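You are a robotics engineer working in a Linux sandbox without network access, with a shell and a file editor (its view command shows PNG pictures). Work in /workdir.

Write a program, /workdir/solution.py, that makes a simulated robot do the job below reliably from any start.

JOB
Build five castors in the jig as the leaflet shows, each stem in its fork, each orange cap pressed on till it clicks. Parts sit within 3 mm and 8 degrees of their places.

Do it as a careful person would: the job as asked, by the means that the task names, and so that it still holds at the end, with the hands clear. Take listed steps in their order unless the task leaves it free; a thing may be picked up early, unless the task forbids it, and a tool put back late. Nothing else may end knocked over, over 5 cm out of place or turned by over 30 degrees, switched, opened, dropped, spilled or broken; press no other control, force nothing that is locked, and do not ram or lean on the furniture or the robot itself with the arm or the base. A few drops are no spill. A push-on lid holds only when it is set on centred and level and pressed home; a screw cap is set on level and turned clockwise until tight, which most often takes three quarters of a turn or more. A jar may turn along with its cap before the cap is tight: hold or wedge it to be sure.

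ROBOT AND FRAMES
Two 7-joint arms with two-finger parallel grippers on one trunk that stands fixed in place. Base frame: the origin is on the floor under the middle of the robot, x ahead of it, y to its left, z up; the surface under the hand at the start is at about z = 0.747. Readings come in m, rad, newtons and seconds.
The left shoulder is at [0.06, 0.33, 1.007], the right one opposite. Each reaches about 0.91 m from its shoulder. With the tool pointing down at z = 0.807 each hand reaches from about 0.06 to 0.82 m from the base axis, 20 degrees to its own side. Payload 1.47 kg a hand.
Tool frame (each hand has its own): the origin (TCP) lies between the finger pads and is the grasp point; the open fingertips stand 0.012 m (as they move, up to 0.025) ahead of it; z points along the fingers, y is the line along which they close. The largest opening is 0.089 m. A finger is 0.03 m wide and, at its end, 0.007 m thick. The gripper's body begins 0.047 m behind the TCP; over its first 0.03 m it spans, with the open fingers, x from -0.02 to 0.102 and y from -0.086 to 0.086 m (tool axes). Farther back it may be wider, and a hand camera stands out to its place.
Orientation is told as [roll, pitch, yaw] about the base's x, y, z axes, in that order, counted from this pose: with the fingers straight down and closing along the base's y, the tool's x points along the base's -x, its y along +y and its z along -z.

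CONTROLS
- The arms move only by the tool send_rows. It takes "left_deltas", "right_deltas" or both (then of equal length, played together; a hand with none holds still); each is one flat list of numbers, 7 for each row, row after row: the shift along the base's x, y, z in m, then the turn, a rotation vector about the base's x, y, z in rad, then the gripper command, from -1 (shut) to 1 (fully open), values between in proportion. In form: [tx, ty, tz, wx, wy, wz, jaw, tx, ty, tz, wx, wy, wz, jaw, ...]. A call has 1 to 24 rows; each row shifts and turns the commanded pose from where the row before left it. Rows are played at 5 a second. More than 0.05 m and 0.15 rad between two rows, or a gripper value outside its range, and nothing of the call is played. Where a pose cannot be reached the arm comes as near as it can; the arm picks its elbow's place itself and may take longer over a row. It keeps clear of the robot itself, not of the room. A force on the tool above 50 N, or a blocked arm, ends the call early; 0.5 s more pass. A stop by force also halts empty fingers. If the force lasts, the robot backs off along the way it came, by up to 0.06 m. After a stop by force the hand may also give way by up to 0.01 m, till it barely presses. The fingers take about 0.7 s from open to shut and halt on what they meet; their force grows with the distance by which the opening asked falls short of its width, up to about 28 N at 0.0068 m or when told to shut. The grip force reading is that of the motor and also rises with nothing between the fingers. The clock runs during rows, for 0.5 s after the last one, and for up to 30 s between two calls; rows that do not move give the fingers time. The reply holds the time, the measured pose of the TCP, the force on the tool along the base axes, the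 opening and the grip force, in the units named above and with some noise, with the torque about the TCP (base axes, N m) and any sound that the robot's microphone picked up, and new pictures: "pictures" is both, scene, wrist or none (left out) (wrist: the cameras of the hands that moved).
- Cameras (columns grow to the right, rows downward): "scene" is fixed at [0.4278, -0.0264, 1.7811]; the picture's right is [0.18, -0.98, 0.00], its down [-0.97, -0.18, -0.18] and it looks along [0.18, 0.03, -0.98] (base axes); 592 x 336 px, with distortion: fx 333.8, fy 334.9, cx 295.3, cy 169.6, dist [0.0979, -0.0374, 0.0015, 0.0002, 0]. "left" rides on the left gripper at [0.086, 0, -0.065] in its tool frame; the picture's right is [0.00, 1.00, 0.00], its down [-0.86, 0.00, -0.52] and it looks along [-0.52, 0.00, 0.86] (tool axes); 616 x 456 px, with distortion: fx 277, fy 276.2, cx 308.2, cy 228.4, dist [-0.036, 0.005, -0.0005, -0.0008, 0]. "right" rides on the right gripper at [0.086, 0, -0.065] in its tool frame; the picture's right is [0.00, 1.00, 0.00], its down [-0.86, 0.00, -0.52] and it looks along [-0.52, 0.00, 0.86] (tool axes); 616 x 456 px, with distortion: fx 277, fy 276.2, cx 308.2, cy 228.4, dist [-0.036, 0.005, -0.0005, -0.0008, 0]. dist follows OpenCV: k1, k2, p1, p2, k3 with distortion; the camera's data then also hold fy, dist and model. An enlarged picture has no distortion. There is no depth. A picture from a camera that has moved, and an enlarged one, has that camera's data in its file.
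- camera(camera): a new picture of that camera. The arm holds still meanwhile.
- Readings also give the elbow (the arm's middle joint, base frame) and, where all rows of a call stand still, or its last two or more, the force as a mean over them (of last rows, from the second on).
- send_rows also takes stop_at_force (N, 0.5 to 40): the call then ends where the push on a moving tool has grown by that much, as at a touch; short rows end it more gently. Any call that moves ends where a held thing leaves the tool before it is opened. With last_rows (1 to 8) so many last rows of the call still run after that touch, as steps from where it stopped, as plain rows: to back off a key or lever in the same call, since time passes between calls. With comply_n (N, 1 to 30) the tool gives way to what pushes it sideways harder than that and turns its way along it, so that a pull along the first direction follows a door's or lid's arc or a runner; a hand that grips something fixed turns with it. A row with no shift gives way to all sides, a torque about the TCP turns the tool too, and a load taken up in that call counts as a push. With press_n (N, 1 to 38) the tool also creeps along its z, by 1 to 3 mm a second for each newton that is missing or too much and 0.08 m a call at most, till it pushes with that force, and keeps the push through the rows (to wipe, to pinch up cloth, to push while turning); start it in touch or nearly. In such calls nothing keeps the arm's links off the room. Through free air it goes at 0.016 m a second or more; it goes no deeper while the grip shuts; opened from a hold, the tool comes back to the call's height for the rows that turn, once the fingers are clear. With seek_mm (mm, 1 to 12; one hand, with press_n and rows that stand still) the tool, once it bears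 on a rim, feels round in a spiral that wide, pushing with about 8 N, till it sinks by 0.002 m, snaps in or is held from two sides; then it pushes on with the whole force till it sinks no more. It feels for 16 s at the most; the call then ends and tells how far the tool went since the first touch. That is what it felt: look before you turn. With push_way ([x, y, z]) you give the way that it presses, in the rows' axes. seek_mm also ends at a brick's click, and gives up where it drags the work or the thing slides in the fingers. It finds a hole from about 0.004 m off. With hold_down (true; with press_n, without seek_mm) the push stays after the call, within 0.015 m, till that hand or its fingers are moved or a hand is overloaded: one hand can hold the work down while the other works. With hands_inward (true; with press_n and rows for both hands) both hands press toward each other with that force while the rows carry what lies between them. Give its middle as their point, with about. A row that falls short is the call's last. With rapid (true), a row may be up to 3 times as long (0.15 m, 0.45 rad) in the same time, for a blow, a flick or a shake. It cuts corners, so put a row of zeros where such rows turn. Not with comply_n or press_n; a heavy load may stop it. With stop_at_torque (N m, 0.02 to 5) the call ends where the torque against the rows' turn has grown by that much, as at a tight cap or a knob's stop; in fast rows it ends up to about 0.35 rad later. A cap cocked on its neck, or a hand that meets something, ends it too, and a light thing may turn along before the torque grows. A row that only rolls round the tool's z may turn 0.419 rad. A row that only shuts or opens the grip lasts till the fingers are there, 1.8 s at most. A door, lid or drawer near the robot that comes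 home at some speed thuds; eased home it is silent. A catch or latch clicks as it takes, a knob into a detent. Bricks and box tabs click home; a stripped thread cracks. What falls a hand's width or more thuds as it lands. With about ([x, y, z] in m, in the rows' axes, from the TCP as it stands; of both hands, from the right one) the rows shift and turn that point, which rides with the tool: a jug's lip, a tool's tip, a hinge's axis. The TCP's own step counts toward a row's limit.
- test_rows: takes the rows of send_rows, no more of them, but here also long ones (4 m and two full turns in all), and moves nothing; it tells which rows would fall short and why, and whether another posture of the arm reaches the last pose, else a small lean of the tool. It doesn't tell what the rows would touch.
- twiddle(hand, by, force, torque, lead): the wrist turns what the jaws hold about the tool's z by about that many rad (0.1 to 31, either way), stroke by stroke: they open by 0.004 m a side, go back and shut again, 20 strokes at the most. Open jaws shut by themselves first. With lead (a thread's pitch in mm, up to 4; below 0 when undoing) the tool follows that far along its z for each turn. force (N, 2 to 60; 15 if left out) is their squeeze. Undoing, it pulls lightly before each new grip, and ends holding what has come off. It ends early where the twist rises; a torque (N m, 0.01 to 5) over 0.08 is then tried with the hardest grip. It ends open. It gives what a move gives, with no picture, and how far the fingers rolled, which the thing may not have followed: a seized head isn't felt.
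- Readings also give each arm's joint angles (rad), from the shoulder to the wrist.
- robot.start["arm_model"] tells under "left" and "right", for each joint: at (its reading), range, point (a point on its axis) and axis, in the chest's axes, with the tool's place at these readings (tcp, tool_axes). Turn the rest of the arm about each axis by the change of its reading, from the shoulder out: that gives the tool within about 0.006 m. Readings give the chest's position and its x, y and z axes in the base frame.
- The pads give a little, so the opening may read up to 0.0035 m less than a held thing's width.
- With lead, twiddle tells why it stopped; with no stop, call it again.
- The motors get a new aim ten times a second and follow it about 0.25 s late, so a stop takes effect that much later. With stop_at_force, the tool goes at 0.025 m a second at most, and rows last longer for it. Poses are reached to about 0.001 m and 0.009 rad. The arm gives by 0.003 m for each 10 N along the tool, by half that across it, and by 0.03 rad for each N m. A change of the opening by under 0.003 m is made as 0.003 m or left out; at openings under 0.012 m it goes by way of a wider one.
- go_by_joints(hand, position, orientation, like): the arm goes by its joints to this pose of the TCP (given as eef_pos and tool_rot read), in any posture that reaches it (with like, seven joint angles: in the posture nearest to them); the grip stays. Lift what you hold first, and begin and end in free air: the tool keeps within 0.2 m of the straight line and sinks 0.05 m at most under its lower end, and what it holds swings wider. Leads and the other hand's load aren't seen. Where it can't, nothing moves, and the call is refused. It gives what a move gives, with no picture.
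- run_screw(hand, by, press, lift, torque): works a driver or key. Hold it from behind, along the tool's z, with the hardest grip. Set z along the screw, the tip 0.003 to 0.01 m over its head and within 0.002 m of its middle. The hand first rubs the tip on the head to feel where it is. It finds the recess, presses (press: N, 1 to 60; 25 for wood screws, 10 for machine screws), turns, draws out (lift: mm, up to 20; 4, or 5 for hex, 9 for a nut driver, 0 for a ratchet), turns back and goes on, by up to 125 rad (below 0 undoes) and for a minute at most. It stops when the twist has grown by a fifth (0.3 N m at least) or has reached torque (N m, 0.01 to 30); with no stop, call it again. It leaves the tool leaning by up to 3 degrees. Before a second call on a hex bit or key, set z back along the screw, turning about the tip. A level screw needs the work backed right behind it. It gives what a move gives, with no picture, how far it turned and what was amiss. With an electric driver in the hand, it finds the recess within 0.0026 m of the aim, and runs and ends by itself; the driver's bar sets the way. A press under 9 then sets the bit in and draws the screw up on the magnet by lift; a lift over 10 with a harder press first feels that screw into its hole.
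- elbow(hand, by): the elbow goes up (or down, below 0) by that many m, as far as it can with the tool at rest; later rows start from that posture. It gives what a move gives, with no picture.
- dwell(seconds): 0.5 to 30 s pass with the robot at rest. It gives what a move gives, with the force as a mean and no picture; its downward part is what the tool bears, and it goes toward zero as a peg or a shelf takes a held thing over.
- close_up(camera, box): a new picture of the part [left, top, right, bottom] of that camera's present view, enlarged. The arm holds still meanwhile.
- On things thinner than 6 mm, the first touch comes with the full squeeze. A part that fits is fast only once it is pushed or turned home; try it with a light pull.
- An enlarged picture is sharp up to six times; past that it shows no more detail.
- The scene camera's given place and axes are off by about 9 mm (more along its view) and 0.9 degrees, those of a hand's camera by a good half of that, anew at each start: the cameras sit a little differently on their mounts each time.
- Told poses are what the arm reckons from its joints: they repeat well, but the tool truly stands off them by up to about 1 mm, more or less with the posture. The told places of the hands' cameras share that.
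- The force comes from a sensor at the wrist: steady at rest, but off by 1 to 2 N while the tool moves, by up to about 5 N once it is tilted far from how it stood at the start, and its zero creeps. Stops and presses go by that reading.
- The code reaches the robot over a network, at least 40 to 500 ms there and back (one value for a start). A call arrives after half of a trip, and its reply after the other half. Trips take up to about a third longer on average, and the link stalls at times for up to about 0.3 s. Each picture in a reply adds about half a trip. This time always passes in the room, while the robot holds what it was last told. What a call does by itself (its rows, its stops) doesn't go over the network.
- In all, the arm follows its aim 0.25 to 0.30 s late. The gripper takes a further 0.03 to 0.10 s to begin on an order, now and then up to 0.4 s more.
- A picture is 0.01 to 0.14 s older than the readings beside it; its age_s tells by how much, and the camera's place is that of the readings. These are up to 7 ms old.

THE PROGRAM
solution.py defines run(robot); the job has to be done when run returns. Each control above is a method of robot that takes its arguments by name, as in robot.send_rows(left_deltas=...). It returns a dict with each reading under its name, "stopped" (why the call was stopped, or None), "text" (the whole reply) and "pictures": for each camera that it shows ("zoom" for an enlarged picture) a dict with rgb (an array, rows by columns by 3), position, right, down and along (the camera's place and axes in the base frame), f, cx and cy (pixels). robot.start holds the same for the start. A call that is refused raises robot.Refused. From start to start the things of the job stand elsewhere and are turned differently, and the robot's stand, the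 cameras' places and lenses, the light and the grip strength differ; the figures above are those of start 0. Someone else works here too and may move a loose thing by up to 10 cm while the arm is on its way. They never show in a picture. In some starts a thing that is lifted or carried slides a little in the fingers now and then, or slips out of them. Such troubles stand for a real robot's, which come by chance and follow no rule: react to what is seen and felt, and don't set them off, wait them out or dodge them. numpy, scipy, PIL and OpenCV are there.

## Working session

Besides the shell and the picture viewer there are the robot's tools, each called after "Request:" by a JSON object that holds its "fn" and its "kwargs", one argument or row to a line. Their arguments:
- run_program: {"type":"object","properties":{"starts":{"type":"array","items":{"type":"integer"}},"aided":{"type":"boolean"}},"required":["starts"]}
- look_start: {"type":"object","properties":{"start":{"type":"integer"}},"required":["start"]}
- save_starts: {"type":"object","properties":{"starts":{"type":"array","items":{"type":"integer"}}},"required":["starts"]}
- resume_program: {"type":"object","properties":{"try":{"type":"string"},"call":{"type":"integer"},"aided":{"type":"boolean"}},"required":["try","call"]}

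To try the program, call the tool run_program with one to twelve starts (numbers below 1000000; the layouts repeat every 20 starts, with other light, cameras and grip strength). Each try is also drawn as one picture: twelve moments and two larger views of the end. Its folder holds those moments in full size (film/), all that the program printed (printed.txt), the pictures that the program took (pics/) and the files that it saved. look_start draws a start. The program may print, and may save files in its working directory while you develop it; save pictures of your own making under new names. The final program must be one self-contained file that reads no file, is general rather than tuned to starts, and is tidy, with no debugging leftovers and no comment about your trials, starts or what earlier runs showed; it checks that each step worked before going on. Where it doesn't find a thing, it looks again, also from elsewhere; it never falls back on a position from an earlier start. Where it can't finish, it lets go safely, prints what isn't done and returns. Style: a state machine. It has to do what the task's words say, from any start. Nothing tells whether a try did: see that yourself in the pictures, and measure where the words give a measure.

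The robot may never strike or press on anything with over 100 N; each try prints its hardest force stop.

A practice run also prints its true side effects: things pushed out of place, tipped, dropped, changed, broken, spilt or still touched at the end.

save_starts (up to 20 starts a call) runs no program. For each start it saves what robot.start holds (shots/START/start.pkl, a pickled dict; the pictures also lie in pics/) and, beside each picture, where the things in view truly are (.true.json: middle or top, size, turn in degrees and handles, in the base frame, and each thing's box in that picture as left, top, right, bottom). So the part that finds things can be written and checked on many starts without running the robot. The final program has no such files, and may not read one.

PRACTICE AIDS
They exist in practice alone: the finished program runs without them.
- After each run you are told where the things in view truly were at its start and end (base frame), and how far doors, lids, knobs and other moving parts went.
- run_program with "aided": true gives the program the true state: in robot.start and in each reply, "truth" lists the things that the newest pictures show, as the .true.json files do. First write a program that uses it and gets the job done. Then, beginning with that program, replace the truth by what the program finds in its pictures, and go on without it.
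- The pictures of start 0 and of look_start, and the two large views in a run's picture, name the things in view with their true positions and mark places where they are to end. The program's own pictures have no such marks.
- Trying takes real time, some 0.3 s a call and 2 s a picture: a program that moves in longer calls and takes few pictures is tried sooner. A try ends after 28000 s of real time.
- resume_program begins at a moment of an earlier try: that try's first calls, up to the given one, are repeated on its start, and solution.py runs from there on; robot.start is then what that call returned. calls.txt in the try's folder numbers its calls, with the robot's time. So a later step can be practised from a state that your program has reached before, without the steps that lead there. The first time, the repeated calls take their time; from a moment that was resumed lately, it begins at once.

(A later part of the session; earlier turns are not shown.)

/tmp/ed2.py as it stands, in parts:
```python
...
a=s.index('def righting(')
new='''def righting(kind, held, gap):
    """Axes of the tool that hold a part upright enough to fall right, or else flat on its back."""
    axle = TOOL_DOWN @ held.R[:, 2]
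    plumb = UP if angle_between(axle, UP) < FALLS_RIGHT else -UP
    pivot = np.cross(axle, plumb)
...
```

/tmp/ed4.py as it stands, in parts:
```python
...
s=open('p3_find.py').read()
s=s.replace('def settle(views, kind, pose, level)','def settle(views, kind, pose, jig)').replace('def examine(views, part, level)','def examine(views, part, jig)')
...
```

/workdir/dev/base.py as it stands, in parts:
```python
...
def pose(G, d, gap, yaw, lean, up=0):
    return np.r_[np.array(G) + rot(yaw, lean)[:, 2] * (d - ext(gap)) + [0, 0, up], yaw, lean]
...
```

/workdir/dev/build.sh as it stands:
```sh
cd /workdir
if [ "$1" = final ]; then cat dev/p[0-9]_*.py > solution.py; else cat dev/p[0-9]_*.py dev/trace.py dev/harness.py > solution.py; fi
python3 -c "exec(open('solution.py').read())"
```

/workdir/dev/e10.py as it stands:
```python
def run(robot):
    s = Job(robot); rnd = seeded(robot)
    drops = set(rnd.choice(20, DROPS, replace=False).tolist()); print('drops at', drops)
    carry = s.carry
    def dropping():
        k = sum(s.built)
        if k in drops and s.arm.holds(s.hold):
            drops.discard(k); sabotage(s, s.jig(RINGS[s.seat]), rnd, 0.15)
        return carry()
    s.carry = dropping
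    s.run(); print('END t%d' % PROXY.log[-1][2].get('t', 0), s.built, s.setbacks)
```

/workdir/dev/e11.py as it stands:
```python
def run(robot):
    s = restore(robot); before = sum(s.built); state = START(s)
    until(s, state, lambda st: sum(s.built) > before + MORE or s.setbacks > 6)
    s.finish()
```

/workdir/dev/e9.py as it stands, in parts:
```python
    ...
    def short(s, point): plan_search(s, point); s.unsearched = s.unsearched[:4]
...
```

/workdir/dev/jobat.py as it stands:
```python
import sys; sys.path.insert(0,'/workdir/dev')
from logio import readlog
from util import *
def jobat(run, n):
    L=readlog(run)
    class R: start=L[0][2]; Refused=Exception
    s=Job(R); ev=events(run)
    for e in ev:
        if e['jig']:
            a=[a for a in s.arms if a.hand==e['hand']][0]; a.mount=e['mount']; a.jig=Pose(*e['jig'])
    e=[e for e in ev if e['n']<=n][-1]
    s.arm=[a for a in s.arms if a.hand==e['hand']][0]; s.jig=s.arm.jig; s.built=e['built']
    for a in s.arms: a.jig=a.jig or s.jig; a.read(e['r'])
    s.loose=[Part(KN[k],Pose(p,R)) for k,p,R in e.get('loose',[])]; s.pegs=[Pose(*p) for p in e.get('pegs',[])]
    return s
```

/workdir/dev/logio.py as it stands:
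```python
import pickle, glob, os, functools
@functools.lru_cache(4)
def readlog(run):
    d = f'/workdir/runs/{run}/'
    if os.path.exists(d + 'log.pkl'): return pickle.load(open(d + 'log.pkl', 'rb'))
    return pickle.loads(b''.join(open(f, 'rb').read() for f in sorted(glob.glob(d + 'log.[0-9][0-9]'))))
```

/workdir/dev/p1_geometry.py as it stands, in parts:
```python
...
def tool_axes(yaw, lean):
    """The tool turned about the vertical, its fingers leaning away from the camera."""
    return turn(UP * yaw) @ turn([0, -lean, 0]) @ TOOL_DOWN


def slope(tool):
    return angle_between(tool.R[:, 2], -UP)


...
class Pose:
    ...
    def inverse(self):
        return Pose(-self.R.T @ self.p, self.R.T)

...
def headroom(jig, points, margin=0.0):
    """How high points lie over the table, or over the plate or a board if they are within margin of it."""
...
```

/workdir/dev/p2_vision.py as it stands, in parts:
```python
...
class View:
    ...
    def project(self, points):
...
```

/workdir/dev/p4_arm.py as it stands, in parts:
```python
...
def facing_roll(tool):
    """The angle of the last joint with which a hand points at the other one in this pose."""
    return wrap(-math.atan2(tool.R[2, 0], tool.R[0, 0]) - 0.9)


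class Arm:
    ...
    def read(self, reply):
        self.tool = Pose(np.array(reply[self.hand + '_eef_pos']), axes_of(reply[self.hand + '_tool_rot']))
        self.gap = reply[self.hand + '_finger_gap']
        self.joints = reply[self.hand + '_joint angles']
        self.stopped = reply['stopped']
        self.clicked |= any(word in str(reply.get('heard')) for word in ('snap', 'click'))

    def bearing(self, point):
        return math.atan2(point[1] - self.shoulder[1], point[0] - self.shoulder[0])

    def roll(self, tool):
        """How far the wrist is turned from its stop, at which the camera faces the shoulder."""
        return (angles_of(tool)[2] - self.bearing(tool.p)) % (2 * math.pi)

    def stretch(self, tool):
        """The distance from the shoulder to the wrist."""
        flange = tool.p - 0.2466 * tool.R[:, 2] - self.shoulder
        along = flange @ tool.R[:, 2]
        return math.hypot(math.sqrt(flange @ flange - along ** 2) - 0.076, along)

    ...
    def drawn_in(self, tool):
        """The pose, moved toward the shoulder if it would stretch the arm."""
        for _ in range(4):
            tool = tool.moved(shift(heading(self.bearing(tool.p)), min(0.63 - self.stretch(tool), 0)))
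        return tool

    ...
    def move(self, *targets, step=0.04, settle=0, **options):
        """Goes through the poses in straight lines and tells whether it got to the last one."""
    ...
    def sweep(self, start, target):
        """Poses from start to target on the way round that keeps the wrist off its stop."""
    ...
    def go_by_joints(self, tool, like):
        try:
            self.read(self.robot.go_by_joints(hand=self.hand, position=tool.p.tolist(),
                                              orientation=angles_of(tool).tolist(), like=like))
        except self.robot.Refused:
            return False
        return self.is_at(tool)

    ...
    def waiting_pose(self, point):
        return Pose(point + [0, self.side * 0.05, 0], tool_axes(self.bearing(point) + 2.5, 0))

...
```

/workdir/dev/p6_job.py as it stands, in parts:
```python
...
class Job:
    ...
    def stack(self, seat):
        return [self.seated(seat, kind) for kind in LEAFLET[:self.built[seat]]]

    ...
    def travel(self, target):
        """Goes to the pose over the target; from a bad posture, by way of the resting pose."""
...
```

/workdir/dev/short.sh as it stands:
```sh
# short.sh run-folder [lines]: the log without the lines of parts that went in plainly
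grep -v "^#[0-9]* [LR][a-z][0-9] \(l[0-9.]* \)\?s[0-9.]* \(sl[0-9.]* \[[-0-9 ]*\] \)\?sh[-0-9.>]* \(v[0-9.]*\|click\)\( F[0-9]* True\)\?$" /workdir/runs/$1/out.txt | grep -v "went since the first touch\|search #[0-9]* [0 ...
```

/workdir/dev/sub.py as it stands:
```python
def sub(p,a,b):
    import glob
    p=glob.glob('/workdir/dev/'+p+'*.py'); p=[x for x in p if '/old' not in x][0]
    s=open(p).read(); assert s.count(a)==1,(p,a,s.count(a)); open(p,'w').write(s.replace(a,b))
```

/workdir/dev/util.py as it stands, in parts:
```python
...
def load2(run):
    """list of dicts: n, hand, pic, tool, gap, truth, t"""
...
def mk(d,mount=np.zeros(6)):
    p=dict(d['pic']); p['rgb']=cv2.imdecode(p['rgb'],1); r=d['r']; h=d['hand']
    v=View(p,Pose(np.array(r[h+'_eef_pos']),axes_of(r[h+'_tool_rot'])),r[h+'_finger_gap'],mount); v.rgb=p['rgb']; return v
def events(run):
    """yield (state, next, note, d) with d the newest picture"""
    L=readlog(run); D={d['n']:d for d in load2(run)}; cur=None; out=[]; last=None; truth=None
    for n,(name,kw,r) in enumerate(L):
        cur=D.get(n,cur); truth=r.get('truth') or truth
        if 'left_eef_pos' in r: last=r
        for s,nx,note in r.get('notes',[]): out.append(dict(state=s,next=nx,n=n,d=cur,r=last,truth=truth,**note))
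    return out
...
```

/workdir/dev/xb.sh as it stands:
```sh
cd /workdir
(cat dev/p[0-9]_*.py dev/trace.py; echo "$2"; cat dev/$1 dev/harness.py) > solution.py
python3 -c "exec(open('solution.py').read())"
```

View /tmp/a.png

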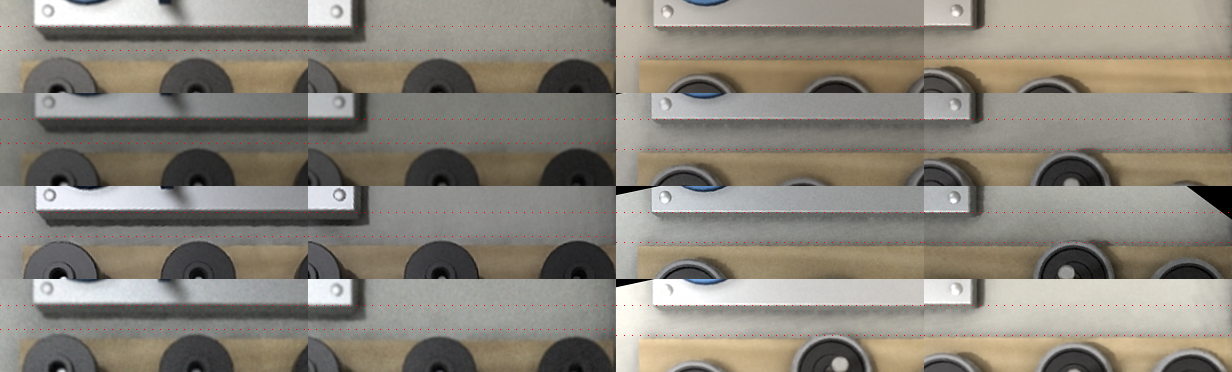

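```bash
cd /workdir/dev; cat > t54.py <<'EOF'
from jobat import *
from PIL import Image
rows=[]
for run in sys.argv[1:]:
    E=[e for e in events(run) if e['state']=='calibrate']; D=load2(run); row=[]
    for e,side in zip(E,(-1,1)):
        jig=Pose(*e['jig']); ds=[d for d in D if d['n']<=e['n'] and d['hand']==e['hand']][-2:]
        for d,x0 in zip(ds,(-0.12,0.14)):
            v=mk(d,e['mount']); k=0.00065
            X,Y=np.meshgrid(np.arange(x0,x0+0.2,k),side*np.arange(0.26,0.34,k))
            px=v.project(jig(np.stack([X,Y,np.full_like(X,-0.004)],-1))).astype(np.float32)
            im=cv2.remap(v.rgb,px[...,0],px[...,1],cv2.INTER_CUBIC)
            im[int((0.298-0.26)/k),::8]=(255,0,0); im[::8,int(((-0.087 if x0<0 else 0.3)-x0)/k)]=(255,0,0)
            row.append(im)
    rows.append(np.hstack(row))
Image.fromarray(np.vstack(rows)).save('/tmp/a.png')
EOF
OMP_NUM_THREADS=1 python3 t54.py 023_start58 023_start52 023_start53;  OMP_NUM_THREADS=1 python3 - <<'EOF'
from jobat import *
L=readlog('023_start57'); s=jobat('023_start57',340); a=s.arms[1]
for n in range(339,348):
    name,kw,r=L[n]
    if 'left_eef_pos' in r: a.read(r); print(n,name,a.tool.p,'slope %.2f stretch %.3f roll %.1f'%(slope(a.tool),a.stretch(a.tool),a.roll(a.tool)),np.round(a.joints,2),[x[:2] for x in r.get('notes',[])])
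print([(e['n'],e['state']) for e in events('023_start59') if 222<e['n']<256])
EOF
```

```text
339 send_rows [0.6098 0.0227 0.8513] slope 0.02 stretch 0.557 roll 0.9 [ 0.2   0.68  0.42  1.47 -0.3   1.03 -2.09] []
341 send_rows [0.8014 0.1861 0.852 ] slope 0.15 stretch 0.649 roll 0.3 [ 0.15  1.3   0.33  0.37 -0.38  1.35 -2.73] []
342 send_rows [0.7991 0.1863 0.8763] slope 0.16 stretch 0.649 roll 0.3 [ 0.18  1.21  0.12  0.45 -0.17  1.34 -2.76] []
343 go_by_joints [0.5107 0.495  0.9771] slope 0.00 stretch 0.457 roll 0.6 [-0.43  0.02  0.08  1.98 -0.    1.13 -2.54] []
344 send_rows [0.8027 0.1969 0.8543] slope 0.15 stretch 0.648 roll 0.3 [ 0.15  1.3   0.24  0.36 -0.29  1.35 -2.76] []
346 send_rows [0.8026 0.2404 0.8532] slope 0.16 stretch 0.640 roll 0.2 [ 0.06  1.1   0.2   0.73 -0.24  1.18 -2.8 ] []
[(225, 'approach'), (232, 'grip'), (253, 'hand_over')]
```

View /tmp/a.png

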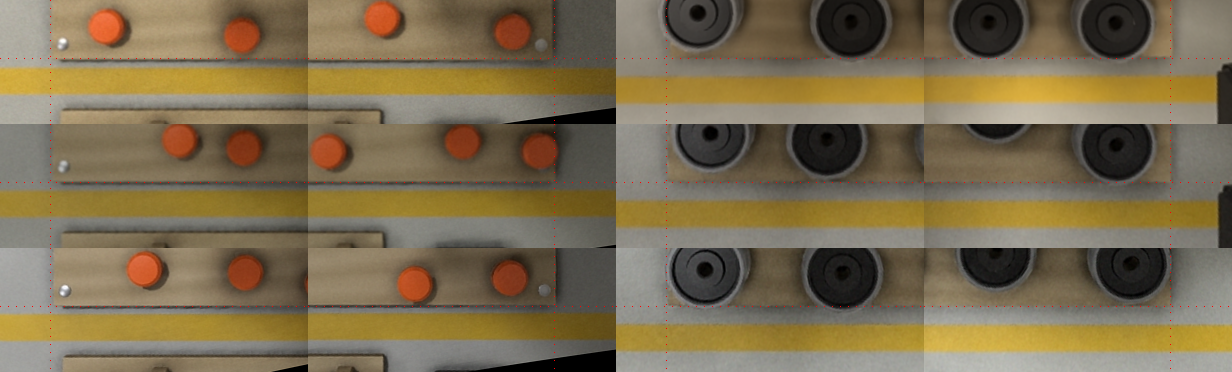

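```bash
cd /workdir/dev && cat > /tmp/ed.py <<'EOF'
from sub import sub
sub('p1_', "(-87, 147, 300, 298, -4), (-87, -298, 300, -143, -4)", "(-87, 149, 300, 298, -4), (-87, -298, 300, -149, -4)")
sub('p3_', "if headroom(jig, part.points, -0.002).min() > -0.004", "if headroom(jig, part.points, -0.004).min() > -0.004")
sub('p6_', "        for tool in (aside, hover):", "        for tool in (arm.drawn_in(aside), hover):")
sub('p4_', '''        return self.go_by_joints(tool, like) or self.move(*self.sweep(self.tool, tool))

    def face_other_hand(self, tool):
        return self.go_by_joints(tool, [0.2, 0.1, 0, 2.5, 1.6, 1.3, facing_roll(tool)])
''', '''        return self.go_by_joints(tool, like) or self.swing_to(tool)

    def face_other_hand(self, tool):
        like = [0.2, 0.1, 0, 2.5, 1.6, 1.3, facing_roll(tool)]
        beside = self.upright(tool.p + [0, self.side * 0.12, 0.03], like[6])
        return self.go_by_joints(tool, like) or (self.swing_to(beside) and self.move(tool, settle=2))

    def swing_to(self, tool):
        """Brings the fingers down, however they point, and sweeps to the pose."""
        return self.move(*self.sweep(self.upright(self.tool.p, self.joints[6]), tool), settle=2)
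''')
sub('p4_', '''    def waiting_pose(self, point):
        return Pose(point + [0, self.side * 0.05, 0], tool_axes(self.bearing(point) + 2.5, 0))
''', '''    def upright(self, point, last_joint):
        """The pose at the point with the fingers down and the last joint at about this angle."""
        return Pose(point, tool_axes(self.bearing(point) + math.pi + self.side * np.clip(last_joint, -2.6, 2.6), 0))
''')
sub('p6_', "        self.travel(giver.waiting_pose(point))\n", "        self.travel(giver.upright(point + [0, giver.side * 0.05, 0], facing_roll(options[0][1] @ self.held.inverse())))\n")
EOF
PYTHONPATH=. python3 /tmp/ed.py; python3 rb3.py 023_start59 232 e11.py 'MORE = 0; START = lambda s: State.HAND_OVER
Arm.go_by_joints = lambda *a: False'
```

```text
(232, 'grip', 'HAND_OVER') [1, 1, 2, 1, 1] body left
```

Request:
{"fn": "resume_program", "kwargs": {
  "try": "023_start59",
  "call": 232
}}

```text
start 59: the program ran to its end; ended at 538 s after 34 calls; force stops 0; side effects: none; picture: runs/024_start59/film.png
truly, at the start (base frame, m): axle wheel middle [0.5, 0.162, 0.777], turned -103.0 degrees; castor body middle [0.496, -0.218, 0.767], turned -180.0 degrees; plain wheel middle [0.483, 0.233, 0.756], turned -89.0 degrees; axle wheel middle [0.575, 0.163, 0.777], turned -90.0 degrees; castor body middle [0.576, -0.218, 0.767], turned -180.0 degrees; plain wheel middle [0.586, 0.238, 0.756], turned -97.0 degrees; axle wheel middle [0.651, 0.157, 0.777], turned -95.0 degrees; castor body middle [0.656, -0.218, 0.767], turned -180.0 degrees; plain wheel middle [0.656, 0.245, 0.756], turned -94.0 degrees; axle wheel middle [0.72, 0.164, 0.777], turned -91.0 degrees; castor body middle [0.736, -0.218, 0.767], turned -180.0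 degrees; plain wheel middle [0.739, 0.248, 0.756], turned -91.0 degrees; axle wheel middle [0.804, 0.155, 0.777], turned -89.0 degrees; castor body middle [0.816, -0.218, 0.767], turned -180.0 degrees; plain wheel middle [0.82, 0.239, 0.756], turned -94.0 degrees; axle cap middle [0.54, -0.292, 0.753], turned -96.0 degrees
truly, at the end (base frame, m): axle wheel middle [0.505, -0.105, 0.781], turned -125.0 degrees; castor body middle [0.525, 0.067, 0.777], turned -90.0 degrees; plain wheel middle [0.483, 0.233, 0.756], turned -89.0 degrees; axle wheel middle [0.61, -0.062, 0.781], turned -105.0 degrees; castor body middle [0.525, -0.103, 0.777], turned -90.0 degrees; plain wheel middle [0.586, 0.238, 0.756], turned -97.0 degrees; axle wheel middle [0.505, -0.02, 0.781], turned -117.0 degrees; castor body middle [0.656, -0.218, 0.767], turned -180.0 degrees; plain wheel middle [0.656, 0.245, 0.756], turned -94.0 degrees; axle wheel middle [0.61, 0.022, 0.781], turned -105.0 degrees; castor body middle [0.736, -0.218, 0.767], turned -180.0 degrees; plain wheel middle [0.739, 0.248, 0.756], turned -91.0 degrees; axle wheel middle [0.505, 0.066, 0.781], turned -105.0 degrees; castor body middle [0.816, -0.218, 0.767], turned -180.0 degrees; plain wheel middle [0.82, 0.239, 0.756], turned -94.0 degrees; axle cap middle [0.54, -0.292, 0.753], turned -96.0 degrees
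```

```bash
cd /workdir/dev && R=$(cd ../runs; ls -d 024_*); cut -c1-170 ../runs/$R/out.txt | head -12; cat > t55.py <<'EOF'
from util import *
L=readlog(sys.argv[1])
for n,(name,kw,r) in enumerate(L[:int(sys.argv[2])]):
    h='left' if 'left_deltas' in kw else 'right' if 'right_deltas' in kw else kw.get('hand')
    if h and (name!='send_rows' or len(kw[h+'_deltas'])>7*6): print(n,name[:4],h[0],r.get('refused','')[:20] or (str(np.round(r[h+'_joint angles'],1)),str(np.round(r[h+'_eef_pos'],2))))
EOF
OMP_NUM_THREADS=1 python3 t55.py $R 30; python3 rb3.py 023_start58 505 e11.py 'MORE = 1; START = lambda s: State.CHOOSE'
```

```text
   hand over #25 CARRY
sl0.83 [ 0  0 -2 16 12 33] sh0.5 v0.67
Not done: castor 1 lacks its plain wheel, cap
Not done: castor 2 lacks its body, plain wheel, cap
Not done: castor 3 lacks its plain wheel, cap
Not done: castor 4 lacks its body, plain wheel, cap
Not done: castor 5 lacks its body, plain wheel, cap
1 send l ('[ 0.4  0.   0.3  2.2  0.   1.  -2. ]', '[0.42 0.05 0.92]')
3 send l ('[ 0.2 -0.1  0.2  2.1  0.   1.2 -2. ]', '[0.46 0.14 1.  ]')
4 send l ('[ 0.1  0.1  0.1  2.3  1.6  1.3 -2. ]', '[0.46 0.02 0.97]')
5 send r ('[ 0.3 -0.3 -0.2  2.4 -0.1  1.1  0.3]', '[ 0.43 -0.33  0.96]')
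6 send r ('[ 0.7 -0.5 -0.3  2.5 -0.2  1.1 -1.2]', '[ 0.37 -0.2   0.95]')
7 send r ('[ 0.8  0.1 -0.8  2.7  1.6  1.5 -1.6]', '[ 0.37 -0.08  0.91]')
12 send r ('[ 1.   0.2 -0.7  2.5  1.8  1.4 -1.5]', '[ 0.42 -0.01  0.93]')
20 send l ('[-0.1 -0.  -0.2  2.  -0.   1.1 -2.5]', '[0.51 0.45 0.98]')
23 send r ('[ 1.4 -0.1 -0.8  2.2 -0.1  1.  -0.7]', '[ 0.43 -0.1   0.94]')
24 send r ('[ 0.7 -0.2 -0.8  2.2 -0.1  1.1  1.7]', '[ 0.49 -0.39  0.97]')
25 send r ('[ 0.5  0.1 -0.9  2.   0.   1.1  2.5]', '[ 0.51 -0.49  0.98]')
26 send r ('[ 0.9  0.3 -0.4  2.1  0.2  0.8  1. ]', '[ 0.51 -0.1   0.86]')
29 send r ('[ 0.9  0.3 -0.4  2.1  0.2  0.8  1. ]', '[ 0.51 -0.1   0.84]')
(505, 'choose', 'INSPECT') [3, 4, 4, 3, 4] cap right
```

Request:
{"fn": "resume_program", "kwargs": {
  "try": "023_start58",
  "call": 505
}}

```text
start 58: the program ran to its end; ended at 1401 s after 122 calls; force stops 0; side effects: none; picture: runs/025_start58/film.png
truly, at the start (base frame, m): axle wheel middle [0.503, 0.164, 0.777], turned -86.0 degrees; castor body middle [0.496, -0.218, 0.767], turned -180.0 degrees; plain wheel middle [0.484, 0.243, 0.756], turned -89.0 degrees; axle wheel middle [0.586, 0.165, 0.777], turned -89.0 degrees; castor body middle [0.576, -0.218, 0.767], turned -180.0 degrees; plain wheel middle [0.577, 0.249, 0.756], turned -86.0 degrees; axle wheel middle [0.656, 0.161, 0.777], turned -85.0 degrees; castor body middle [0.656, -0.218, 0.767], turned -180.0 degrees; plain wheel middle [0.65, 0.245, 0.756], turned -89.0 degrees; axle wheel middle [0.727, 0.167, 0.777], turned -85.0 degrees; castor body middle [0.736, -0.218, 0.767], turned -180.0 degrees; plain wheel middle [0.728, 0.25, 0.756], turned -90.0 degrees; axle wheel middle [0.808, 0.178, 0.777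], turned -91.0 degrees; castor body middle [0.816, -0.218, 0.767], turned -180.0 degrees; plain wheel middle [0.806, 0.25, 0.756], turned -86.0 degrees; axle cap middle [0.499, -0.295, 0.753], turned -76.0 degrees
truly, at the end (base frame, m): axle wheel middle [0.505, -0.105, 0.781], turned -130.0 degrees; castor body middle [0.526, 0.067, 0.777], turned -90.0 degrees; plain wheel middle [0.505, -0.105, 0.794], turned -80.0 degrees; axle wheel middle [0.611, -0.062, 0.781], turned -91.0 degrees; castor body middle [0.631, 0.024, 0.777], turned -90.0 degrees; plain wheel middle [0.611, -0.062, 0.794], turned -86.0 degrees; axle wheel middle [0.504, -0.02, 0.781], turned -108.0 degrees; castor body middle [0.525, -0.019, 0.777], turned -90.0 degrees; plain wheel middle [0.505, -0.02, 0.794], turned -89.0 degrees; axle wheel middle [0.61, 0.023, 0.781], turned -101.0 degrees; castor body middle [0.631, -0.061, 0.777], turned -90.0 degrees; plain wheel middle [0.61, 0.023, 0.794], turned -82.0 degrees; axle wheel middle [0.505, 0.066, 0.781], turned -101.0 degrees; castor body middle [0.526, -0.104, 0.777], turned -90.0 degrees; plain wheel middle [0.505, 0.066, 0.794], turned -70.0 degrees; axle cap middle [0.505, 0.066, 0.808], turned -38.0 degrees
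```

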